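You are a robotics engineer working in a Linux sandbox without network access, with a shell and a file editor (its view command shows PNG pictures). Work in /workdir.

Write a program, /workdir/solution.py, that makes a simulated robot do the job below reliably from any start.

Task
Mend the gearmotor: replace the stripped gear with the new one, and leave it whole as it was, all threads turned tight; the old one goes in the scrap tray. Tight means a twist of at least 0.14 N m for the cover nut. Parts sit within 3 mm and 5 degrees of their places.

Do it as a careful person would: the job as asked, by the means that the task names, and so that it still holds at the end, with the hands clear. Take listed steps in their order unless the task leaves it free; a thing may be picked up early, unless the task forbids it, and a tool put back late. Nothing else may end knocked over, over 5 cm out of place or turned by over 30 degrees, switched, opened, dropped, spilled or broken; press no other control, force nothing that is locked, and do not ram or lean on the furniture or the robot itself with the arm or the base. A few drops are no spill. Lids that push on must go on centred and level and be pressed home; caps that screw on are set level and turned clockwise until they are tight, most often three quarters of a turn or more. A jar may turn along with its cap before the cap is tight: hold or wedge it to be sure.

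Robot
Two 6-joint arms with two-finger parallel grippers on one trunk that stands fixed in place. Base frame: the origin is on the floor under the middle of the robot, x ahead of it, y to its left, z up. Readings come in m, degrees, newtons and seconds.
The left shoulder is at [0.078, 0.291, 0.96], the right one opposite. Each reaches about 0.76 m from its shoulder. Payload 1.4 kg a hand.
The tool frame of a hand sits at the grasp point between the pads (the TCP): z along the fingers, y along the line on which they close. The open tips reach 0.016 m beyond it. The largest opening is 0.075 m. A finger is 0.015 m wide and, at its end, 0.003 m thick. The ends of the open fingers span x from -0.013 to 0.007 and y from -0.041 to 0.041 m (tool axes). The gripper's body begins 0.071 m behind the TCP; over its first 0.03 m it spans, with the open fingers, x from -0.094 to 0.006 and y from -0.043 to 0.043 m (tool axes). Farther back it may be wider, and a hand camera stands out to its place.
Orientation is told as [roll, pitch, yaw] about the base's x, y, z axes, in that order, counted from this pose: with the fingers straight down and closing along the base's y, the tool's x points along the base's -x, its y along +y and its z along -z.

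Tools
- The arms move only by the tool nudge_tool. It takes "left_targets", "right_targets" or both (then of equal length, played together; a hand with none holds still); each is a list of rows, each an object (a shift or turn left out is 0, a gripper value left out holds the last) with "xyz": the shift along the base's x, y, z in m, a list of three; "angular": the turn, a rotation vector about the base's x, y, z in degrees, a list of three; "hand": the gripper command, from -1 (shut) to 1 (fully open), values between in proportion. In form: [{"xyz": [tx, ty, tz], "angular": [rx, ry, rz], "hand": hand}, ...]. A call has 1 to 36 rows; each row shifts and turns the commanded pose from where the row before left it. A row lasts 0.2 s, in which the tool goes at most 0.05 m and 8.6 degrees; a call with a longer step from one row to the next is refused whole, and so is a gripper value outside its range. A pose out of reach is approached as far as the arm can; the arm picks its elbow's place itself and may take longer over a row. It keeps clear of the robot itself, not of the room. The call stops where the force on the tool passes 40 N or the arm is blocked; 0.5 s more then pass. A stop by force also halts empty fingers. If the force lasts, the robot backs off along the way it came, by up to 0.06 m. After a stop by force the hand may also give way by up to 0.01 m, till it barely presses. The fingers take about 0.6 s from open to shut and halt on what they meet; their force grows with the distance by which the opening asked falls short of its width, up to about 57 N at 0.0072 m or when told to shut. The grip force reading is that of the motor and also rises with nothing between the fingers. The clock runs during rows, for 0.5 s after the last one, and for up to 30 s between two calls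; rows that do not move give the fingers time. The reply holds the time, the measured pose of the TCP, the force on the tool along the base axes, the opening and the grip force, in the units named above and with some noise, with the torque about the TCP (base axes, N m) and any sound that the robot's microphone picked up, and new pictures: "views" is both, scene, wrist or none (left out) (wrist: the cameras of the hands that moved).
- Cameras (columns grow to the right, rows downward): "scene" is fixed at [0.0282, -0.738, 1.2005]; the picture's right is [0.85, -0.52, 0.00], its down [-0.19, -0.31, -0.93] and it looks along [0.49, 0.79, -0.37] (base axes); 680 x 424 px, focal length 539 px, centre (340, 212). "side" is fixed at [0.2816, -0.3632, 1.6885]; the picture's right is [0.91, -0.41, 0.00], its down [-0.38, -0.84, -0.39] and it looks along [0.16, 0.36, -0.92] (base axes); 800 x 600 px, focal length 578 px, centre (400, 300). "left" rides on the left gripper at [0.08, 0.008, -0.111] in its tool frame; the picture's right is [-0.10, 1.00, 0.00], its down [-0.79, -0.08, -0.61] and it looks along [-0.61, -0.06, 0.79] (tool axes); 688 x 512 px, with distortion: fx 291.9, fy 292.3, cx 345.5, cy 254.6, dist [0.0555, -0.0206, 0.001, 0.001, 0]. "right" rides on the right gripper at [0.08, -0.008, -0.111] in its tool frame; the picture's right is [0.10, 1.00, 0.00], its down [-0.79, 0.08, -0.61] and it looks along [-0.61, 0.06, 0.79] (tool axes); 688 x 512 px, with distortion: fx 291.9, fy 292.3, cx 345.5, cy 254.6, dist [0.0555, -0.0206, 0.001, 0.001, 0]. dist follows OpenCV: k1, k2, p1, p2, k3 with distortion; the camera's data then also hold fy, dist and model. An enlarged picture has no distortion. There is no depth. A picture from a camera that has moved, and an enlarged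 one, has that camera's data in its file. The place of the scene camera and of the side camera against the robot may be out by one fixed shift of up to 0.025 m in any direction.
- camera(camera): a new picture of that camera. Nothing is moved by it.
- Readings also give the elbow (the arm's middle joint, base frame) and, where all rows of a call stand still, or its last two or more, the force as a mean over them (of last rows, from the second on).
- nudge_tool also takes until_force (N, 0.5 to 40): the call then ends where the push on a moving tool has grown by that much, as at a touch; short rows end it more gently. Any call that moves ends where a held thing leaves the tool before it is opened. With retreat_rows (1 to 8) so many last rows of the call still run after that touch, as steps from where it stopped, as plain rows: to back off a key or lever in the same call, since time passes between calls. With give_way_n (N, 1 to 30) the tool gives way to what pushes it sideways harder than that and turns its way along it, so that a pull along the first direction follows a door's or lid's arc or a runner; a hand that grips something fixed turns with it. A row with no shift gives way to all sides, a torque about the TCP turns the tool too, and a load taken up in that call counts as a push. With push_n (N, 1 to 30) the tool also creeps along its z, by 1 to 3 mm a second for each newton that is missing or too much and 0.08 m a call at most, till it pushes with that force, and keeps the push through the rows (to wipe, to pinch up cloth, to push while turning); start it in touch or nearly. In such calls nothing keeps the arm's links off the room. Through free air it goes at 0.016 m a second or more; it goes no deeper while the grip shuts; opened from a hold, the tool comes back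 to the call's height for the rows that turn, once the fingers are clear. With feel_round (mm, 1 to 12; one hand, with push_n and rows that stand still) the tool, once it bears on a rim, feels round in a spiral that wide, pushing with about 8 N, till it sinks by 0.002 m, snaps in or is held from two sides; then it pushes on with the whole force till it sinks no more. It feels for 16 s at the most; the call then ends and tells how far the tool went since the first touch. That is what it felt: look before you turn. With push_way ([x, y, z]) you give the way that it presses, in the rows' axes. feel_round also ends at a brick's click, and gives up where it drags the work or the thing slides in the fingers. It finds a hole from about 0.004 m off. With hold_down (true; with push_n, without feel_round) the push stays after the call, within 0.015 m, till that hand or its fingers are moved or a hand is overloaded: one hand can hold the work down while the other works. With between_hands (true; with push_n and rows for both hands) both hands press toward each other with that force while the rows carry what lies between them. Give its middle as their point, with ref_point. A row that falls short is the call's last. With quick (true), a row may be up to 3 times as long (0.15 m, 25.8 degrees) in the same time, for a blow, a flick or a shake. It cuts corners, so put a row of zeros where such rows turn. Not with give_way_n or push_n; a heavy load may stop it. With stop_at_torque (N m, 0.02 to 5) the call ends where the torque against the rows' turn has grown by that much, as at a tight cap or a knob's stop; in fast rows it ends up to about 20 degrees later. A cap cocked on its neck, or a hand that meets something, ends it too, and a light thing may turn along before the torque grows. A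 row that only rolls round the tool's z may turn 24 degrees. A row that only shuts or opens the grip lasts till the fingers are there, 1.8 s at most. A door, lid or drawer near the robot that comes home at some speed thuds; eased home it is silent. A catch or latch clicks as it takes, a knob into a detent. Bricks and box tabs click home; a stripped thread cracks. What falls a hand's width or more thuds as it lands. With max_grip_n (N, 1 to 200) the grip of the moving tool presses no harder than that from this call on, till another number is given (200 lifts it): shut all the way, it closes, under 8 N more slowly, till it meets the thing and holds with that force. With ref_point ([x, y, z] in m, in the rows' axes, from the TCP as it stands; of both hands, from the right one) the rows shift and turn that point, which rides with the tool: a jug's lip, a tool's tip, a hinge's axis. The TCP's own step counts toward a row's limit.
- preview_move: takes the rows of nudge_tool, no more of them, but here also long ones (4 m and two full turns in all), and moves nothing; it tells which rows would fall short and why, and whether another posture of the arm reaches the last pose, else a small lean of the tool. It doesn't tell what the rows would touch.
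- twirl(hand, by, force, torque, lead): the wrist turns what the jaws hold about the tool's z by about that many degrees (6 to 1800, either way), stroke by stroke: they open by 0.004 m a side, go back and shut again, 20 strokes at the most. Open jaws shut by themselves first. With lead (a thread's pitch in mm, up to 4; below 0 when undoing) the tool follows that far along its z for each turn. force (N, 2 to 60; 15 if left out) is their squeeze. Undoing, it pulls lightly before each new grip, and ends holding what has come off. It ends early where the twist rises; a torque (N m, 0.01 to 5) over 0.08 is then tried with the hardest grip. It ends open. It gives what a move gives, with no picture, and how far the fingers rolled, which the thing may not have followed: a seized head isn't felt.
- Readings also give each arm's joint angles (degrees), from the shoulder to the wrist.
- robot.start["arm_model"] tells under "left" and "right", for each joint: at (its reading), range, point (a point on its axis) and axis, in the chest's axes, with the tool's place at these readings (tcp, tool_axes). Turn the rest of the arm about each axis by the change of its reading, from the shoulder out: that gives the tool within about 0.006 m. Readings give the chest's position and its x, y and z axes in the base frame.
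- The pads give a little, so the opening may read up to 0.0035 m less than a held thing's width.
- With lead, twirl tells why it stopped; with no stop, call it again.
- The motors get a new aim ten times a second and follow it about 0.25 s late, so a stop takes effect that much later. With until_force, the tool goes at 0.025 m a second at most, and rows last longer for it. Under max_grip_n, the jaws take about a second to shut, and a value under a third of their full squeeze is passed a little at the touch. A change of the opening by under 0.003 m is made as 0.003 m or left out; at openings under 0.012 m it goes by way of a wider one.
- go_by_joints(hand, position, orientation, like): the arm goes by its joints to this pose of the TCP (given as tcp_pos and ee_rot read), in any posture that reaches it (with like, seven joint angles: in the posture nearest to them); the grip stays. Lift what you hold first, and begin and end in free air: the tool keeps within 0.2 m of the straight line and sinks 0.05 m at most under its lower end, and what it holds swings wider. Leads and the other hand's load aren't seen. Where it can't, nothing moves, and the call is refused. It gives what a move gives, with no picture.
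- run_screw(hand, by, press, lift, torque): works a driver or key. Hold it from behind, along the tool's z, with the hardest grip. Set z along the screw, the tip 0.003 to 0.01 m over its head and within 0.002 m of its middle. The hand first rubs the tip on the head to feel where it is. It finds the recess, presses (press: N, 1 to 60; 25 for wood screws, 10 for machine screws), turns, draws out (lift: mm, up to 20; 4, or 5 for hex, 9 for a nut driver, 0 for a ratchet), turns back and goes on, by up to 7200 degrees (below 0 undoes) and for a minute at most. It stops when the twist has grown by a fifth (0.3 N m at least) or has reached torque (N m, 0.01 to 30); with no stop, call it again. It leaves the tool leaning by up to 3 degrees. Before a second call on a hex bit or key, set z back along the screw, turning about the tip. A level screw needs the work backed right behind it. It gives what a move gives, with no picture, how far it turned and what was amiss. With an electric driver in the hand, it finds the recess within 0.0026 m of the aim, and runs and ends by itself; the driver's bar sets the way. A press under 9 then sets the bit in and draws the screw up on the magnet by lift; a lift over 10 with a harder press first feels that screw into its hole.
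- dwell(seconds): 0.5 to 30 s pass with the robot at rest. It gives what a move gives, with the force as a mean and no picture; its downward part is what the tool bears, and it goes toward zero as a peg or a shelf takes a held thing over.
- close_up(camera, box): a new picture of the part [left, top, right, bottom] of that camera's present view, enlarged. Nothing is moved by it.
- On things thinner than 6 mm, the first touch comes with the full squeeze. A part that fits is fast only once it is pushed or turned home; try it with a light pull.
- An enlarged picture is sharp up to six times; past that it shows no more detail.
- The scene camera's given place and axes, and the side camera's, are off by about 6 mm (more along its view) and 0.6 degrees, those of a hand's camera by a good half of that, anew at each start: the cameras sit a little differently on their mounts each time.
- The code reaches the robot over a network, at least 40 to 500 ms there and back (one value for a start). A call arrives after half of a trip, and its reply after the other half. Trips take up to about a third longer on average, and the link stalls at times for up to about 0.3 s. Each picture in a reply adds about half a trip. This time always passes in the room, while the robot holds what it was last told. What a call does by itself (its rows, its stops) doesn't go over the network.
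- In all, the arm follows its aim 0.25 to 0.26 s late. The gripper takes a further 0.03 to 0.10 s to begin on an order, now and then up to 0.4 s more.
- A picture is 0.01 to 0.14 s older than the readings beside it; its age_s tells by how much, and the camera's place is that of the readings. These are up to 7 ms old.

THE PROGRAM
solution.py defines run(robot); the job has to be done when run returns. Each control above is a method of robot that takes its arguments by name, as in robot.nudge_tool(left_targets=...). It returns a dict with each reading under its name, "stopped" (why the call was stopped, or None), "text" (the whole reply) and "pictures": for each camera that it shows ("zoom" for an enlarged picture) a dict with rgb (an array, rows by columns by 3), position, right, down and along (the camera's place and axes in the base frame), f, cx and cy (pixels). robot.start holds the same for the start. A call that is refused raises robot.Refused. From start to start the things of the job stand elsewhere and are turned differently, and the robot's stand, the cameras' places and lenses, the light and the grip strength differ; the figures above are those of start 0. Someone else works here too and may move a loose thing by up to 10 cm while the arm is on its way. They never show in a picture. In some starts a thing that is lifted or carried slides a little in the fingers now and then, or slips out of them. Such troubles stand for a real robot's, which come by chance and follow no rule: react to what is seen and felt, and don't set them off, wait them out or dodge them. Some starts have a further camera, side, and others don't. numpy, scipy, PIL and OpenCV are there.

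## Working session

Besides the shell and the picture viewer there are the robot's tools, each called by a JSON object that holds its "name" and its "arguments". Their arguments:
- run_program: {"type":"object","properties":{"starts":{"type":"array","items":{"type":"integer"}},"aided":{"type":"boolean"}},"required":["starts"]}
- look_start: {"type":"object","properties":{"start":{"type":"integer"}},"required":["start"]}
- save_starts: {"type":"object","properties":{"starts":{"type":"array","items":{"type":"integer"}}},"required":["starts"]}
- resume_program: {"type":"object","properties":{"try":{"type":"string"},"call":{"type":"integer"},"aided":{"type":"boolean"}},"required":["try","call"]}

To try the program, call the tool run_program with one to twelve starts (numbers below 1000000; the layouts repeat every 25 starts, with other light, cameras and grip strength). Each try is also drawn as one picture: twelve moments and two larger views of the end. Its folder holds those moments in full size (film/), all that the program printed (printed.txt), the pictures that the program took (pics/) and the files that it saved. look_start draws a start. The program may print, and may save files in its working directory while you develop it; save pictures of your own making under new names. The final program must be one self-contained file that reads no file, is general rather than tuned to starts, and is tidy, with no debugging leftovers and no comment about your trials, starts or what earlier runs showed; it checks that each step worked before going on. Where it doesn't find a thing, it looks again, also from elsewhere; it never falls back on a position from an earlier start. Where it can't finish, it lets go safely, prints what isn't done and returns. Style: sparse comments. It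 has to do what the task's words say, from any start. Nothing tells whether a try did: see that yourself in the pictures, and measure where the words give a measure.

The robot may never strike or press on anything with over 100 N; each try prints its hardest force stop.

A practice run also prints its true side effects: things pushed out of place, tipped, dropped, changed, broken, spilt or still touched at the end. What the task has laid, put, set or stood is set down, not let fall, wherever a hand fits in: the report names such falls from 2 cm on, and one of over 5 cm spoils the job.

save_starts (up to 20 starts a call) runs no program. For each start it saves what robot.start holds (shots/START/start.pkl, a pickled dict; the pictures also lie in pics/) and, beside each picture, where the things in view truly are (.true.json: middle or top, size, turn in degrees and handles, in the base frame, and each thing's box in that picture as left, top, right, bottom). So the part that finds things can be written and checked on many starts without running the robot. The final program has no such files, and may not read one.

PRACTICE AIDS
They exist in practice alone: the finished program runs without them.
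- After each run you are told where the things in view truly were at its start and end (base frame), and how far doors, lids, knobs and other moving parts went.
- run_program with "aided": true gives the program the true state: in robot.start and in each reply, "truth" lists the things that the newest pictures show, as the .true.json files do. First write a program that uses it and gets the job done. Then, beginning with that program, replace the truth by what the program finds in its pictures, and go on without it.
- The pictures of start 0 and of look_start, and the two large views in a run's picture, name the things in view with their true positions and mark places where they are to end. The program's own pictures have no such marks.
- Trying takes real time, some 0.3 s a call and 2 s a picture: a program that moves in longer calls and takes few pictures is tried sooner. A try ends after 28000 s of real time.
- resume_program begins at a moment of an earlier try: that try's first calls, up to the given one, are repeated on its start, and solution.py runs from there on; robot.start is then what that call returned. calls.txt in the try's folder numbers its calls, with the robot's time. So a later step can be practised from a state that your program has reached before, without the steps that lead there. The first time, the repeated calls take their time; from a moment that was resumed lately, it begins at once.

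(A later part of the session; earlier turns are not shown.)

```bash
cd /workdir; wc -l dev/{geo,kin,parts,arm,scene,hands,job,full}.py; cat dev/geo.py dev/kin.py dev/parts.py
```

```text
  369 dev/geo.py
   50 dev/kin.py
   95 dev/parts.py
  237 dev/arm.py
  198 dev/scene.py
  356 dev/hands.py
  322 dev/job.py
   43 dev/full.py
 1670 total
"""Mend the gearmotor. Lengths are in mm and angles in degrees unless they go to the robot."""
import itertools

import cv2
import numpy as np
from scipy.ndimage import gaussian_filter1d
from scipy.optimize import least_squares
from scipy.spatial import ConvexHull
from scipy.spatial.transform import Rotation

# ---------------------------------------------------------------- geometry

X, Y, Z = np.eye(3)
DOWN = np.diag([-1.0, 1.0, -1.0])
norm = np.linalg.norm


def unit(v):
    return v / np.maximum(norm(v, axis=-1, keepdims=True), 1e-12)


def rot(vector):
    return cv2.Rodrigues(np.radians(np.asarray(vector, float)))[0]


def turn_of(R):
    return Rotation.from_matrix(R).as_rotvec(degrees=True)


def pose(p=(0, 0, 0), R=np.eye(3)):
    T = np.eye(4)
    T[:3, :3], T[:3, 3] = R, p
    return T


def inv(T):
    return pose(-T[:3, :3].T @ T[:3, 3], T[:3, :3].T)


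def apply(T, points):
    return np.asarray(points, float) @ T[:3, :3].T + T[:3, 3]


def shifted(T, by):
    return pose(T[:3, 3] + by, T[:3, :3])


def twist(d):
    return pose(d[:3], rot(d[3:]))


def untwist(T):
    return np.r_[T[:3, 3], turn_of(T[:3, :3])]


def pose_spread(spread, pivot):
    """The covariance of a twist about the origin, given that of a twist about a pivot."""
    move = np.eye(6)
    move[:3, 3:] = np.radians(np.cross(np.eye(3), pivot))
    return move @ spread @ move.T


def angle_between(a, b):
    return np.degrees(np.arccos(np.clip(unit(a) @ unit(b), -1, 1)))


def swing(a, b):
    """The shortest rotation that takes direction a to direction b."""
    axis = np.cross(a, b)
    if norm(axis) < 1e-9:
        axis = np.cross(a, X if abs(a[0]) < 0.9 else Y)
    return rot(unit(axis) * angle_between(a, b))


def on_level(eye, rays, height):
    """Where rays of a camera meet a level plane."""
    rays = rays @ eye[:3, :3].T
    return eye[:3, 3] + rays * (height - eye[2, 3]) / np.minimum(rays[..., 2:], -0.05)


def yaw_of(direction):
    return np.degrees(np.arctan2(direction[1], direction[0]))


def wrap(angle):
    return (angle + 180) % 360 - 180


class Hull:
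    """A convex solid. Creases are tracked only where it is marked as sharp."""

    def __init__(self, points, stuff, sharp=False, tracked=True):
        self.points, self.stuff, self.sharp, self.tracked = np.array(points, float), stuff, sharp, tracked
        hull = ConvexHull(self.points)
        self.planes, face = np.unique(hull.equations.round(5) + 0.0, axis=0, return_inverse=True)
        face = face.ravel()
        self.edges = np.array([(*np.delete(hull.simplices[i], k), face[i], face[j])
                               for i, near in enumerate(hull.neighbors) for k, j in enumerate(near) if face[i] < face[j]])
        self.centre = (self.points.min(0) + self.points.max(0)) / 2
        self.reach = norm(self.points - self.centre, axis=1).max()

    def distance(self, points):
        return (points @ self.planes[:, :3].T + self.planes[:, 3]).max(-1)

    def hit(self, eye, rays):
        rate = rays @ self.planes[:, :3].T
        t = -(self.planes[:, :3] @ eye + self.planes[:, 3]) / np.where(np.abs(rate) < 1e-12, 1e-12, rate)
        enter = np.where(rate < 0, t, -np.inf).max(1)
        leave = np.where(rate >= 0, t, np.inf).min(1)
        return np.where((enter < leave) & (enter > 0), enter, np.inf)

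    def rim(self):
        ends = self.points[self.edges[:, :2]]
        return np.vstack([self.points] + [line_samples(a, b, 4.0)[0] for a, b in ends])

    def outline(self, eye, step):
        facing = self.planes[:, :3] @ eye + self.planes[:, 3] > 0
        for a, b, f, g in self.edges:
            if facing[f] != facing[g] or (self.sharp and facing[f]):
                yield line_samples(self.points[a], self.points[b], step) + (facing[f] == facing[g],)


class Round:
    """An upright cylinder."""

    def __init__(self, u, v, radius, low, high, stuff, tracked=True, samples=10):
        self.xy, self.radius, self.low, self.high = np.array([u, v], float), radius, low, high
        self.stuff, self.tracked, self.samples = stuff, tracked, samples
        self.centre = np.array([u, v, (low + high) / 2])
        self.reach = np.hypot(radius, (high - low) / 2)

    def distance(self, points):
        out = norm(points[..., :2] - self.xy, axis=-1) - self.radius
        up = np.maximum(self.low - points[..., 2], points[..., 2] - self.high)
        return np.minimum(np.maximum(out, up), 0) + np.hypot(np.maximum(out, 0), np.maximum(up, 0))

    def hit(self, eye, rays):
        o = eye[:2] - self.xy
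        a, b = (rays[:, :2] ** 2).sum(1) + 1e-12, rays[:, :2] @ o
        square = b * b - a * (o @ o - self.radius ** 2)
        root = np.sqrt(np.maximum(square, 0))
        caps = (np.array([[self.low], [self.high]]) - eye[2]) / np.where(np.abs(rays[:, 2]) < 1e-12, 1e-12, rays[:, 2])
        enter, leave = np.maximum((-b - root) / a, caps.min(0)), np.minimum((-b + root) / a, caps.max(0))
        return np.where((square > 0) & (enter < leave) & (enter > 0), enter, np.inf)

    def rim(self):
        a = np.linspace(0, 2 * np.pi, int(2 * self.radius) + 4, endpoint=False)
        return np.c_[self.xy + self.radius * np.c_[np.cos(a), np.sin(a)], np.full(len(a), self.high)]

    def outline(self, eye, step):
        o = eye[:2] - self.xy
        count = max(self.samples, int(2 * np.pi * self.radius / step))
        a = (np.arange(count) + 0.5) * 2 * np.pi / count
        out = np.c_[np.cos(a), np.sin(a)]
        side = out @ o > self.radius
        for z, cap in ((self.high, eye[2] > self.high), (self.low, eye[2] < self.low)):
            ring = np.c_[self.xy + self.radius * out, np.full(count, z)]
            along = np.c_[-out[:, 1], out[:, 0], np.zeros(count)]
            yield ring[side != cap], along[side != cap], False
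            if cap:
                yield ring[side], along[side], True
        if norm(o) > self.radius:
            for sign in (-1, 1):
                a = np.arctan2(o[1], o[0]) + sign * np.arccos(self.radius / norm(o))
                xy = self.xy + self.radius * np.array([np.cos(a), np.sin(a)])
                yield line_samples(np.r_[xy, self.low], np.r_[xy, self.high], step) + (False,)


def line_samples(a, b, step):
    count = int(norm(b - a) / step)
    share = (np.arange(count)[:, None] + 0.5) / max(count, 1)
    return a + share * (b - a), np.tile(unit(b - a), (count, 1))


def block(us, vs, zs, stuff, chamfer=0.0, tracked=True):
    corners = np.array(list(itertools.product(us, vs, zs)), float)
    inward = np.sign(corners.mean(0) - corners)
    if chamfer:
        corners = np.vstack([corners + chamfer * inward * (1 - axis) for axis in np.eye(3)])
    return Hull(corners, stuff, sharp=not chamfer, tracked=tracked)


def cast(bodies, eye, rays):
    """Distance to, and stuff of, the first solid that each unit ray meets. A body is (solids, pose)."""
    depth, stuff = np.full(len(rays), np.inf), np.full(len(rays), MAT)
    for solids, T in bodies:
        o, d = apply(inv(T), eye), rays @ T[:3, :3]
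        for solid in solids:
            to = solid.centre - o
            near = np.flatnonzero(to @ to - (d @ to) ** 2 < solid.reach ** 2)
            if len(near):
                t = solid.hit(o, d[near])
                first = t < depth[near]
                depth[near[first]], stuff[near[first]] = t[first], solid.stuff
    return depth, stuff


# ---------------------------------------------------------------- pictures

MAT, STEEL, BLUE, BRASS, BLACK, BROWN, WHITE, RED, SHADE, HIDDEN = range(10)
# Red-green and blue-yellow chroma and darkness of each stuff.
LOOKS = np.array([[-0.26, 0.0, 0], [-0.01, 0.0, 0], [-0.18, 0.40, 0], [0.06, -0.32, 0], [0.0, 0.0, 0.25],
                  [0.13, -0.20, 0], [0.0, -0.02, 0], [0.70, -0.35, 0], [np.nan, np.nan, 0.15], [0.0, 0.0, 0.25]])
MAT_COLOUR = np.array([47.0, 100.0, 77.0])
# The range of those three measures on the loose parts.
RANGES = {STEEL: [(-0.08, 0.05), (-0.07, 0.08), (-2, -0.84)], WHITE: [(-0.07, 0.05), (-0.09, 0.06), (-2, -1.02)],
          BLACK: [(-0.10, 0.06), (-0.08, 0.10), (-0.92, 0)], BLUE: [(-0.35, 0.0), (0.18, 1), (-2, 0)],
          BRASS: [(-0.08, 0.22), (-1, -0.15), (-2, 0)], BROWN: [(0.03, 0.26), (-0.35, -0.10), (-2, 0)],
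          RED: [(0.35, 2), (-1, 0), (-2, 0)]}


class View:
    """A picture without distortion, with its camera's pose as the robot reads it."""

    def __init__(self, picture, gain=1.0):
        self.rgb = np.ascontiguousarray(picture['rgb'])
        self.f, self.c = float(picture['f']), np.array([picture['cx'], picture['cy']], float) - 0.5
        self.size = np.array(self.rgb.shape[1::-1])
        if picture.get('dist') is not None:
            K = np.array([[self.f, 0, self.c[0]], [0, picture['fy'], self.c[1]], [0, 0, 1]])
            self.f *= 1.045
            flat = np.array([[self.f, 0, self.c[0]], [0, self.f, self.c[1]], [0, 0, 1]])
            self.rgb = cv2.undistort(self.rgb, K, np.array(picture['dist'], float), None, flat)
        axes = np.array([picture['right'], picture['down'], picture['along']], float).T
        self.T = pose(1000 * np.array(picture['position']), Rotation.from_matrix(axes).as_matrix())
        self.gain, self.image = gain, (self.rgb * gain).astype(np.float32)

    def balance(self):
        """Even out brightness and colour cast by the green mat, if enough of it shows."""
        mat = self.mat()
        if mat.mean() > 0.08:
            gain = MAT_COLOUR / np.median(self.image[mat], 0)
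            self.gain, self.image = self.gain * gain, (self.image * gain).astype(np.float32)

    def mat(self):
        tint = looks(cv2.blur(self.image, (3, 3)))
        return (tint[..., 0] < -0.115) & (np.abs(tint[..., 1]) < 0.1)

    def likeness(self, stuff):
        """How well each pixel's colour suits a stuff (0..1)."""
        tint, (low, high) = looks(cv2.blur(self.image, (3, 3))), np.array(RANGES[stuff], np.float32).T
        return np.clip(0.7 + np.minimum(tint - low, high - tint).min(-1) / 0.04, 0, 1)

    def project(self, points):
        return self.f * points[..., :2] / np.maximum(points[..., 2:], 1.0) + self.c

    def rays(self, pixels):
        pixels = np.asarray(pixels, float)
        return unit(np.concatenate([(pixels - self.c) / self.f, np.ones(pixels.shape[:-1] + (1,))], -1))

    def inside(self, pixels, margin=0):
        return ((pixels >= margin) & (pixels <= self.size - 1 - margin)).all(-1)

    def sample(self, pixels, image=None):
        pixels = pixels.astype(np.float32)
        return cv2.remap(self.image if image is None else image, pixels[..., 0], pixels[..., 1], cv2.INTER_LINEAR,
                         borderMode=cv2.BORDER_REPLICATE)


def looks(rgb):
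    total = rgb.sum(-1) + 12
    r, g, b = np.moveaxis(rgb, -1, 0) / total
    return np.stack([r - g, b - (r + g) / 2, -0.17 * np.log(total)], -1)


class Edges:
    """The visible edges of a body in a view, with the picture's colours across each of them."""

    def __init__(self, view, solids, T, others, spacing, span, creases=True):
        eye = inv(T)[:3, 3]
        step = spacing * max(60.0, min(s.distance(eye) for s in solids)) / view.f
        pieces = [(p, d, np.full(len(p), crease)) for s in solids if s.tracked
                  for p, d, crease in s.outline(eye, step) if creases or not crease]
        points, along, crease = (np.concatenate(column) for column in zip(*pieces))
        seen = apply(T, points)
        pixel = view.project(seen)
        tangent = unit(view.project(apply(T, points + 0.1 * along)) - pixel)
        normal = tangent[:, ::-1] * [1, -1]
        keep = np.flatnonzero(view.inside(pixel, 4) & (seen[:, 2] > 20))
        bodies = [(solids, T)] + others(T)
        aside = np.array([0, -1, 1, -3, 3])[:, None, None] * max(1.5, view.f / 400)
        depth, stuff = cast(bodies, np.zeros(3), view.rays(pixel[keep] + aside * normal[keep]).reshape(-1, 3))
        depth, stuff = depth.reshape(5, -1), stuff.reshape(5, -1)
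        good = (depth[0] > norm(seen[keep], axis=1) - 0.5) & (stuff != HIDDEN).all(0)
        keep = keep[good]
        self.view, self.points, self.pixel, self.normal = view, points[keep], pixel[keep], normal[keep]
        self.sides, self.crease = stuff[1:3, good], crease[keep]
        self.offsets = np.arange(-span, span + 0.01, 0.5 if span < 10 else 1.0)
        self.colours = np.zeros((0, len(self.offsets), 3))
        if len(keep):
            across = self.pixel[:, None] + self.offsets[:, None] * self.normal[:, None]
            self.colours = np.mean([view.sample(across + k * tangent[keep, None]) for k in (-1.5, 0, 1.5)], 0)

    def offset(self, T):
        return ((self.view.project(apply(T, self.points)) - self.pixel) * self.normal).sum(1)

    def rates(self, T):
        """Pixels across each edge per unit of a twist in the body's frame."""
        seen = apply(T, self.points)
        lean = (self.normal * seen[:, :2]).sum(1) / seen[:, 2]
        pull = (np.c_[self.normal, -lean] * self.view.f / seen[:, 2:]) @ T[:3, :3]
        return np.c_[pull, np.radians(np.cross(self.points, pull))]

    def strength(self):
        """How much each offset looks like the expected edge (0..1), and the place of the peak near it."""
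        per_pixel = 1 / (self.offsets[1] - self.offsets[0])
        slope = norm(gaussian_filter1d(self.colours, 0.7 * per_pixel, axis=1, order=1, mode='nearest'), axis=2)
        left, right = np.roll(slope, 1, 1), np.roll(slope, -1, 1)
        peak = (slope > left) & (slope >= right)
        peak[:, [0, -1]] = False
        place = self.offsets + 0.5 * (right - left) / np.maximum(2 * slope - left - right, 1e-6) / per_pixel
        change = 3.6 * per_pixel * gaussian_filter1d(looks(self.colours), 1.3 * per_pixel, axis=1, order=1, mode='nearest')
        expected = np.nan_to_num(LOOKS[self.sides[1]] - LOOKS[self.sides[0]])
        size = norm(expected, axis=1)
        match = np.einsum('ijk,ik->ij', change, expected) / np.maximum(size, 0.1)[:, None] ** 2
        contrast = np.clip(slope * per_pixel / (0.07 * self.colours.mean(2) + 3), 0, 1)
        typed = np.clip(1.6 * match, 0, 1) * np.sqrt(contrast)
        return peak * np.where(size[:, None] > 0.1, typed, 0.5 * contrast), np.where(peak, place, self.offsets)


def search(edges, T, spread, rng):
    """The twist within the spread (a covariance) that lays most edges onto edges in the picture."""
    strength, _ = edges.strength()
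    rates, rows = edges.rates(T), np.arange(len(strength))
    root = np.linalg.cholesky(spread + 1e-9 * np.eye(6))
    rates = (rates @ root).astype(np.float32)
    best, width = np.zeros((1, 6)), 1.0
    reach = np.sqrt((rates ** 2).sum(1)).mean()
    for blur in np.geomspace(max(1.5, 0.35 * reach), 1.0, 6):
        score = np.log(0.15 + np.minimum(1, 2.5 * blur * gaussian_filter1d(strength, blur, axis=1, mode='constant')))
        tries = np.vstack([best, best[rng.integers(len(best), size=1200)] + width * rng.standard_normal((1200, 6))])
        column = np.clip(np.rint(tries.astype(np.float32) @ rates.T - edges.offsets[0]), 0, len(edges.offsets) - 1)
        total = score[rows, column.astype(int)].mean(1) - 0.004 * (tries ** 2).sum(1)
        best, width = tries[np.argsort(-total)[:25]], min(0.6 * width, 1.2 * blur / reach)
    return root @ best[0]


def settle(edges, T, prior, spread, scales):
    """Refine the body's pose in the camera. Returns it, its information and the shares of edges that were met,
    among those across its x and across its y."""
    data = [(e, *e.strength()) for e in edges if len(e.points)]
    for scale in scales:
        info = np.linalg.inv(spread + 1e-9 * np.eye(6))
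        pull, hits, count = -info @ untwist(inv(prior) @ T), np.zeros(2), np.full(2, 1.5)
        for e, strength, place in data:
            miss = place - e.offset(T)[:, None]
            vote = strength * np.exp(-0.5 * (miss / scale) ** 2)
            rows, best = np.arange(len(vote)), vote.argmax(1)
            e.miss, e.weight = miss[rows, best], vote[rows, best] / (0.1 + vote.sum(1))
            rates = e.rates(T)
            info = info + rates.T @ (rates * e.weight[:, None]) / 4
            pull = pull + rates.T @ (e.weight * e.miss) / 4
            across = unit(rates[:, :2]) ** 2
            hits, count = hits + (vote[rows, best] > 0.15) @ across, count + across.sum(0)
        T = T @ twist(np.linalg.solve(info, pull))
    return T, info, hits / count


def track(views, solids, prior, spread, others=lambda T: [], rough=True):
    """Fit a body to views from one camera pose. Given its pose, others() lists the bodies round it."""
    T, view = prior, views[0]
    if rough:
        edges = Edges(view, solids, T, others, 9, 45, creases=False)
        if len(edges.points) < 12:
            return prior, np.linalg.inv(spread + 1e-9 * np.eye(6)), np.zeros(2)
        T = T @ twist(search(edges, T, spread, np.random.default_rng(0)))
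        T, _, _ = settle([Edges(view, solids, T, others, 6, 9)], T, prior, spread, [3, 3, 2, 2, 1.5, 1.5])
    T, _, _ = settle([Edges(v, solids, T, others, 5, 7) for v in views], T, prior, spread, [2.5, 2, 1.5, 1.2, 1, 1])
    return settle([Edges(v, solids, T, others, 4, 4) for v in views], T, prior, spread, [1, 0.8, 0.8, 0.8])
from geo import *
# ---------------------------------------------------------------- kinematics


class Chain:
    """One arm's links. Angles: azimuth, shoulder, elbow, wrist pitch, wrist tilt, roll."""

    def __init__(self, start, side):
        model = start['arm_model'][side]
        point = 1000 * (np.array(model['point']) + start['chest position'])
        tcp = 1000 * (np.array(model['tcp']) + start['chest position'])
        tool = np.array(model['tool_axes'])
        self.base = np.r_[point[0, :2], point[1, 2]]
        self.shoulder = norm(point[1] - self.base)
        self.upper, self.fore = norm(point[3] - point[1]), norm(point[4] - point[3])
        self.drop = norm(np.cross(point[4] - point[5], model['axis'][5]))
        self.wrist = np.array([tool[0] @ (point[6] - tcp), 0, tool[2] @ (point[5] - tcp)])
        self.bend = model['at'][3] - angle_between(point[3] - point[1], point[4] - point[3])
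        self.limits = np.array(model['range'], float)[[0, 1, 3, 4, 5, 6]]
        if model['axis'][0][2] < 0:
            self.limits[0] = -self.limits[0, ::-1]

    def joints(self, T, elbow=0.0):
        """Joint angles for a tool pose. If it is too far off, the elbow stays bent by the given angle."""
        wrist = apply(T, self.wrist) - self.base
        azimuth = np.arctan2(wrist[1], wrist[0])
        out = np.array([np.cos(azimuth), np.sin(azimuth), 0])
        across, z = np.array([-out[1], out[0], 0]), T[:3, 2]
        pitch = np.arctan2(z @ out, z[2]) % (2 * np.pi)
        r = wrist @ out - self.shoulder - self.drop * np.sin(pitch)
        h = wrist[2] - self.drop * np.cos(pitch)
        span = np.hypot(r, h)
        bend = np.arccos(np.clip((span ** 2 - self.upper ** 2 - self.fore ** 2) / (2 * self.upper * self.fore), -1, 1))
        bend = max(bend, np.radians(elbow - self.bend))
        lean = np.arctan2(r, h) - np.arctan2(self.fore * np.sin(bend), self.upper + self.fore * np.cos(bend))
        hinge = np.cos(pitch) * out - np.sin(pitch) * Z
        roll = np.arctan2(-T[:3, 1] @ hinge, T[:3, 0] @ hinge)
        q = np.degrees([azimuth, lean, bend, pitch - lean - bend, np.arcsin(np.clip(z @ across, -1, 1)), roll])
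        return q + [0, 0, self.bend, -self.bend, 90, 0]

    def frames(self, q):
        """The tool pose for joint angles, with a point and the direction of each joint's axis."""
        links = [(self.base, Z, q[0]), (self.shoulder * X, Y, q[1]), (self.upper * Z, Y, q[2] - self.bend),
                 (self.fore * Z, Y, q[3] + self.bend), (self.drop * Z, -X, q[4] - 90), (0 * Z, Z, q[5])]
        T, points, axes = np.eye(4), [], []
        for offset, axis, angle in links:
            T = T @ pose(offset, rot(axis * angle))
            points.append(T[:3, 3])
            axes.append(T[:3, :3] @ axis)
        return T @ pose(-self.wrist), np.array(points), np.array(axes)
from kin import *
# ---------------------------------------------------------------- the things
# The motor's frame lies on the bench under its middle: u toward the output gear, v across, z up.

BENCH = 740.0
POST, DECK, POST_TOP, STUD_TOP, COVER_TOP, SHAFT_TOP = 98.0, 51.0, 93.0, 106.7, 99.0, 117.0
THREAD, THREAD_START = 0.8, 4.8
PINS = [(-57.3, 53.0, 68.0), (-31.4, 60.0, 75.0), (-4.9, 67.0, 82.0), (22.5, 74.0, 89.0), (51.3, 81.0, 90.0)]
SHAFT = PINS[4][0]


def frame_solids():
    solids = [block((-130, 130), (-45, 45), (0, 8), STEEL, 1), block((-108, 108), (-26, 26), (46, 51), STEEL, 1),
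              Round(-80.4, 0, 5, 51, 58.5, HIDDEN, False)]
    for s in (-1, 1):
        solids += [block((100 * s, 120 * s), (-30, 30), (6, 46), BLUE, 2),
                   block((108 * s, 120 * s), (-30, 30), (46, 51), BLUE, 1.2),
                   Round(POST * s, 0, 5, 51, POST_TOP, STEEL), Round(POST * s, 0, 2.5, POST_TOP, STUD_TOP - 1.5, STEEL)]
        for t in (-1, 1):
            solids += [block((103 * s, 120 * s), (15 * t, 25 * t), (51, 55), BLACK, 1),
                       Round(114 * s, 20 * t, 2.9, 55.9, 56, STEEL), Round(123 * s, 38 * t, 3.4, 8.8, 9, STEEL)]
    for u, seat, top in PINS:
        solids += [Round(u, 0, 4.1, 51, seat, STEEL), Round(u, 0, 2, seat, top - 0.7, STEEL)]
    return solids


class Part:
    """A loose part. The fingertips hold it at a height above its foot, where it is so wide.
    Its entry is the height above its seat at which it meets its pin."""

    def __init__(self, name, stuff, solids, home, height, width, radius, entry=0.0):
        self.name, self.stuff, self.solids, self.home = name, stuff, solids, home
        self.height, self.width, self.radius, self.entry = height, width, radius, entry
        self.points = np.vstack([solid.rim() for solid in solids])
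        self.bore = SHAFT * X if name == 'cover' else np.zeros(3)
        self.middle = min(solids[0].centre[2] + 2, 17.0)
        self.seated, self.T, self.last, self.berth = home is not None, None, None, None
        self.rise, self.square, self.decoys = 0.0, True, []


def gear(name, stuff, pin, radius, pinion=12.0):
    u, seat, top = PINS[pin]
    solids = [Round(0, 0, radius, 0, 5, stuff)]
    if stuff in (STEEL, BRASS):  # the flanks of metal wheels mirror the mat
        solids = [Round(0, 0, radius, 4.9, 5, stuff, False), Round(0, 0, radius, 0, 4.9, SHADE)]
    if u == SHAFT:
        solids += [Round(0, 0, 7.1, 5, 11, stuff), Round(0, 0, 3, 11, 35.3, stuff), Round(0, 0, 2.2, 35.9, 36, stuff)]
        return Part(name, stuff, solids, pose([u, 0, seat]), 20, 6, radius, top - seat)
    solids += [Round(0, 0, pinion / 2 + 1, 5, 14.9, stuff, False), Round(0, 0, 2.2, 14.9, 15, SHADE, samples=24)]
    return Part(name, stuff, solids, pose([u, 0, seat]), 6, pinion, radius, top - seat)


def cover():
    rib = block((-60, 30.1), (-4.1, 4.1), (4, 16), STEEL, 1.2)
    rib.sharp = True
    solids = [block((-108, 108), (-14, 14), (0, 6), STEEL), rib, Round(SHAFT, 0, 8, 6, 11, BRASS),
              Round(SHAFT, 0, 3.5, 10.95, 11.05, SHADE), *(Round(u, 0, 3, 5.95, 6.05, MAT) for u in (-POST, POST))]
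    return Part('cover', STEEL, solids, pose([0, 0, POST_TOP]), 7.5, 8, 109, SHAFT_TOP - POST_TOP)


def nut(name, u):
    solids = [Round(0, 0, 10, 4.4, 12.8, BRASS), Round(0, 0, 6, 0, 4.4, BRASS), Round(0, 0, 2.5, 12.9, 13, SHADE)]
    return Part(name, BRASS, solids, pose([u, 0, COVER_TOP]), 4.5, 20, 10, STUD_TOP - COVER_TOP)


def tray():
    walls = [block((-65, 65), (44 * s, 50 * s), (0, 35), RED) for s in (-1, 1)]
    walls += [block((59 * s, 65 * s), (-50, 50), (0, 35), RED) for s in (-1, 1)]
    return Part('scrap tray', RED, walls + [block((-65, 65), (-50, 50), (0, 4), RED, tracked=False)], None, 0, 0, 82)


def finger_solids(width, calibrating=False):
    """The gripper in the tool frame, as the hand camera sees it."""
    tip = [(4.5, 0.1, 16), (-5.8, 0.1, 16), (4.5, 1.9, 16), (-5.8, 1.9, 16), (6, 0.1, 14.5), (6, 2.4, 14.5),
           (6, -0.2, -8), (6, 6.4, -8), (-22.1, -0.2, -8), (-22.1, 4, -8)]
    root = [(7, -0.7, -3), (7, 7, -3), (-20, -0.7, -3), (-20, 7, -3), (7, 0, -55), (7, 38, -48), (-92, 0, -55), (-92, 38, -48)]
    solids = [block((-96, 10), (-48, 48), (-150, -53), HIDDEN, tracked=False)]
    for s in (-1, 1):
        solids += [Hull((np.array(tip) + Y * width / 2) * [1, s, 1], BLACK if calibrating else HIDDEN, tracked=calibrating),
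                   Hull((np.array(root) + Y * width / 2) * [1, s, 1], HIDDEN, tracked=False)]
    return solids


def hand_clearance(T, opening, points):
    """The least distance of points from the hand at a pose."""
    p = apply(inv(T), points)
    p = p[(norm(p - [-10, 0, -60], axis=1) < 190)]
    if not len(p):
        return 60.0
    beside = np.c_[p[:, 0], np.abs(p[:, 1]) - opening / 2, p[:, 2]]
    return min(60.0, *(s.distance(beside).min() for s in FINGER), *(s.distance(p).min() for s in HAND))


FINGER = finger_solids(0.0)[-2:]
HAND = [block((-96, 10), (-48, 48), (-240, -53), HIDDEN), block((55, 110), (-30, 30), (-150, -95), HIDDEN)]
```

```bash
cd /workdir; cat dev/arm.py
```

```text
from parts import *
# ---------------------------------------------------------------- the arms

TIP = np.array([-1.0, 0.0, 16.0])
FRICTION = np.array([0.145, 0.33, 0.28, 0.28, 0.27, 0.145])  # how far each joint trails its command


class Trouble(Exception):
    """A step went wrong and may be tried again."""


class Lost(Exception):
    """The job can't be finished."""


def hand_turn(heading, pitch):
    """The hand with its camera looking along the heading, and its fingers leaning that way by the pitch."""
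    return rot(Z * heading) @ rot(-Y * pitch) @ DOWN


def hand_at(tips, heading, pitch):
    R = hand_turn(heading, pitch)
    return pose(tips - R @ TIP, R)


class Arm:
    """An arm with its camera. It learns, from views of the motor, how far its readings are from the truth."""

    # Joint offsets, base shift, turn of the camera on the hand, and the play in the joints.
    DOUBT = np.r_[4.0, [2.5] * 5, 30.0, 30.0, 6.0, [0.5] * 3, 0.15, 0.25, 0.25, 0.4, 0.3, 0.3]

    def __init__(self, robot, side):
        self.robot, self.side, self.chain = robot, side, Chain(robot.start, side)
        self.note(robot.start)
        self.command = self.reading.copy()
        self.whole = View(robot.start['pictures'][side])
        self.whole.balance()
        self.camera = inv(self.reading) @ self.whole.T
        self.error, self.doubt, self.fixed_at = np.zeros(18), np.diag(self.DOUBT ** 2), self.q
        self.lead = np.zeros(6)
        self.anchored, self.held, self.hold = False, None, None

    def note(self, reply):
        R = Rotation.from_euler('xyz', reply[self.side + '_ee_rot'], degrees=True).as_matrix()
        self.reading = pose(1000 * np.array(reply[self.side + '_tcp_pos']), R @ DOWN)
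        self.q = self.chain.joints(self.reading)
        self.width = 1000 * reply[self.side + '_width']
        self.force = np.array(reply[self.side + '_contact_force'])
        self.torque = np.array(reply[self.side + '_torque'])
        self.reply = reply

    def truth(self, q, error=None):
        e = self.error if error is None else error
        return shifted(self.chain.frames(q + e[:6] + e[12:])[0], e[6:9]) @ pose(R=rot(e[9:12]))

    def joints_for(self, T):
        e = self.error
        return self.chain.joints(shifted(T @ pose(R=rot(-e[9:12])), -e[6:9]), 29 + e[2]) - e[:6] - e[12:]

    def limits(self, q):
        """The joints' ranges. A stretched arm can't bend its wrist fully."""
        low, high = (self.chain.limits + [0.7, -0.7]).T
        high[3] = np.interp(q[2], (30, 45, 65), (79, 82, high[3]))
        return low, high

    def slack(self, T):
        """Roughly how many degrees the pose is clear of the arm's limits."""
        q = self.joints_for(T)
        low, high = self.limits(q)
        return min((q - low).min(), (high - q).min(), q[2] - 37, 2.5 * (high[3] - q[3]) - 4)

    @property
    def tool(self):
        return self.truth(self.q)

    @property
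    def tips(self):
        return apply(self.tool, TIP)

    @property
    def load(self):
        return self.tool @ self.hold

    def eye(self, view=None):
        return self.truth(self.q if view is None else view.q) @ self.camera

    def rates(self, q, frame):
        """How a twist of a seen thing, in its own frame, follows from the arm's errors."""
        def seen(e):
            return inv(self.truth(q, e)) @ frame
        back = inv(seen(self.error))
        return np.array([untwist(back @ seen(self.error + 0.01 * e)) for e in np.eye(18)]).T / 0.01

    def forget(self, view):
        """The play in the joints changes as they travel."""
        keep = np.r_[np.ones(12), np.full(6, 0.9 * np.exp(-norm(view.q - self.fixed_at) / 60))]
        self.doubt = self.doubt * np.outer(keep, keep) + np.diag((1 - keep ** 2) * self.DOUBT ** 2)
        self.error, self.fixed_at = self.error * keep, view.q

    def spread(self, view, frame):
        """The covariance of a known frame's pose in the view."""
        rates = self.rates(view.q, frame)
        return rates @ self.doubt @ rates.T + np.diag([0.3] * 3 + [0.1] * 3) ** 2

    def learn(self, view, frame, seen, info):
        """Correct the arm's errors, given the pose in the camera of a thing whose frame is known."""
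        noise = np.linalg.inv(info) + np.diag([0.03] * 3 + [0.02] * 3) ** 2
        before = self.error.copy()
        for _ in range(3):
            rates = self.rates(view.q, frame)
            gain = self.doubt @ rates.T @ np.linalg.inv(rates @ self.doubt @ rates.T + noise)
            miss = untwist(inv(inv(self.eye(view)) @ frame) @ seen)
            self.error = before + gain @ (miss + rates @ (self.error - before))
        self.doubt, self.anchored = self.doubt - gain @ rates @ self.doubt, True

    # Moving

    def follow(self, steps, rest=1, **options):
        """One row for each step: a true pose, an opening, or both. The commands lead the joints by their friction."""
        rows, q, longest = [], self.q, 3 if options.get('quick') else 1
        for step in steps:
            T, opening = step if isinstance(step, tuple) else (step, None) if np.ndim(step) else (None, step)
            row = {} if opening is None else {'hand': float(np.clip(opening / 37.5 - 1, -1, 1))}
            if T is None:
                rows.append(row)
                continue
            goal = self.joints_for(T)
            goal = np.clip(goal, *self.limits(goal))
            moves = np.abs(goal - q) > 0.06
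            self.lead, q = moves * np.sign(goal - q) * FRICTION, np.where(moves, goal, q)
            T = self.chain.frames(q + self.lead)[0]
            shift, turn = (T[:3, 3] - self.command[:3, 3]) / 1000, turn_of(T[:3, :3] @ self.command[:3, :3].T)
            parts = int(max(norm(shift) / 0.049, norm(turn) / 8.55) / longest) + 1
            rows += [dict(row, xyz=(shift / parts).tolist(), angular=(turn / parts).tolist()) for _ in range(parts)]
            self.command = T
        rows += [{} for _ in range(rest)]
        for first in range(0, len(rows), 36):
            self.note(self.robot.nudge_tool(**{self.side + '_targets': rows[first:first + 36]}, **options))
            if self.reply['stopped'] or 'as far as the arm can' in self.reply['text']:
                print('   follow:', [l for l in self.reply['text'].split('\n') if not l.startswith('chest') and not (l.startswith(('left_', 'right_')) and len(l) < 75)], 'q', self.q, 'cmd', self.chain.joints(self.command), (self.command - self.reading)[:3, 3])  # dev
                self.command = self.reading.copy()
                raise Trouble(self.reply['stopped'] or f'the {self.side} arm fell short')
        if norm((self.command - self.reading)[:3, 3]) > 30:
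            print('   lags:', 'q', self.q, 'cmd', self.chain.joints(self.command), (self.command - self.reading)[:3, 3], self.force)  # dev
            raise Trouble(f'the {self.side} arm is held back')
        if self.held is not None and not self.grips(self.held):
            raise Trouble(f'the {self.held.name} slipped out')

    def grips(self, part):
        return part.width - 3.5 < self.width < part.width + 2.5

    def open(self, opening):
        """Ease off and open the fingers."""
        self.held, start = None, self.tool
        self.follow([shifted(start, 0.3 * Z), (shifted(start, 0.4 * Z), opening)], rest=2)

    def trim(self, gain=0.3):
        """After a move through free air, take up what the joints lag beyond their friction."""
        command = self.chain.joints(self.command)
        excess = command - self.q - self.lead
        if norm(self.force) < 6:
            self.command = self.chain.frames(command - gain * excess)[0]

    def line(self, start, goal, speed):
        shift, turn = goal[:3, 3] - start[:3, 3], turn_of(goal[:3, :3] @ start[:3, :3].T)
        count = int(max(norm(shift) / (0.2 * speed), norm(turn) / 6)) + 1
        return [pose(start[:3, 3] + shift * s, rot(turn * s) @ start[:3, :3]) for s in np.arange(1, count + 1) / count]

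    def sweep(self, start, goal, speed):
        """A path by the joints that keeps the height between that of both ends."""
        q0, q1 = self.joints_for(start), self.joints_for(goal)
        count = int(max(norm(goal[:3, 3] - start[:3, 3]) / (0.2 * speed), np.abs(q1 - q0).max() / 7)) + 1
        steps = []
        for s in np.arange(1, count + 1) / count:
            s = 0.7 * s + 0.15 * (1 - np.cos(np.pi * s))
            steps.append(self.truth(q0 + s * (q1 - q0)))
            steps[-1][2, 3] = start[2, 3] + s * (goal[2, 3] - start[2, 3])
        return steps

    def go(self, T, speed=60.0, **options):
        self.follow(self.line(self.tool, T, speed), **options)

    def glide(self, T, height=4.0):
        """Steps onto a pose from a little over it. The hand turns about its load or its fingertips meanwhile,
        so that no joint sticks and each takes up its play on the same side every time."""
        goal, at = self.joints_for(T), apply(T, TIP if self.held is None else apply(self.hold, self.held.bore))

        def off(turn, share):
            return pose(at + share * height * Z, rot(share * rot(Z * goal[0]) @ turn)) @ shifted(T, -at)

        def ease(turn):
            return np.abs(self.joints_for(off(turn, 1)) - goal).min() - 9 * (self.slack(off(turn, 1)) < 1)

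        turn = max(np.array(list(itertools.product([1.5], (-1.6, -0.8, 0.8, 1.6), (-1.5, 1.5)))), key=ease)
        return [off(turn, share) for share in (1, 1, 0.6, 0.25, 0)]

    def miss(self, T):
        return apply(T, TIP) - self.tips

    def place(self, T, within=1.2, speed=50.0, tries=3):
        """Move through free air until the fingertips are at the pose."""
        for _ in range(tries):
            steps = self.glide(T)
            self.follow(self.line(self.tool, steps[0], speed) + steps[1:], rest=0)
            self.trim()
            if norm(self.miss(T) * [1, 1, 0.7]) < within:
                break

    # Seeing

    def look(self, centre=None, zoom=1.0):
        """A view from the hand, enlarged round a point of the room if one is given."""
        if centre is None:
            view = self.whole = View(self.robot.camera(camera=self.side)['pictures'][self.side], self.whole.gain)
            view.balance()
        else:
            half = self.whole.size / zoom / 2
            middle = np.clip(self.whole.project(apply(inv(self.eye()), centre)), half, self.whole.size - half)
            box = [int(round(x)) for x in np.r_[middle - half, middle + half]]
            view = View(self.robot.close_up(camera=self.side, box=box)['pictures']['zoom'], self.whole.gain)
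        view.q, view.width = self.q, self.width
        return view

    def in_view(self, view, but=None):
        """The hand and its load as bodies in the camera's frame."""
        bodies = [(finger_solids(view.width), inv(self.camera))]
        return bodies + ([(self.held.solids, inv(self.camera) @ self.hold)] if self.held not in (None, but) else [])

    def calibrate(self, views):
        """Find the open fingertips in enlarged views, and with them the camera's true place on the hand."""
        solids, along = finger_solids(views[0].width, True), np.r_[6 * self.camera[:3, 2], 0, 0, 0]
        spread = np.diag([3.5] * 3 + [0.01] * 3) ** 2 + np.outer(along, along)
        fits = [track([view], solids, inv(self.camera), spread) for view in views]
        T, _, best = max(fits, key=lambda fit: fit[2].mean())
        clear = [view for view, fit in zip(views, fits) if fit[2].mean() > best.mean() - 0.08]
        self.camera = inv(track(clear, solids, T, spread, rough=False)[0])
        return best.mean() > 0.65
```

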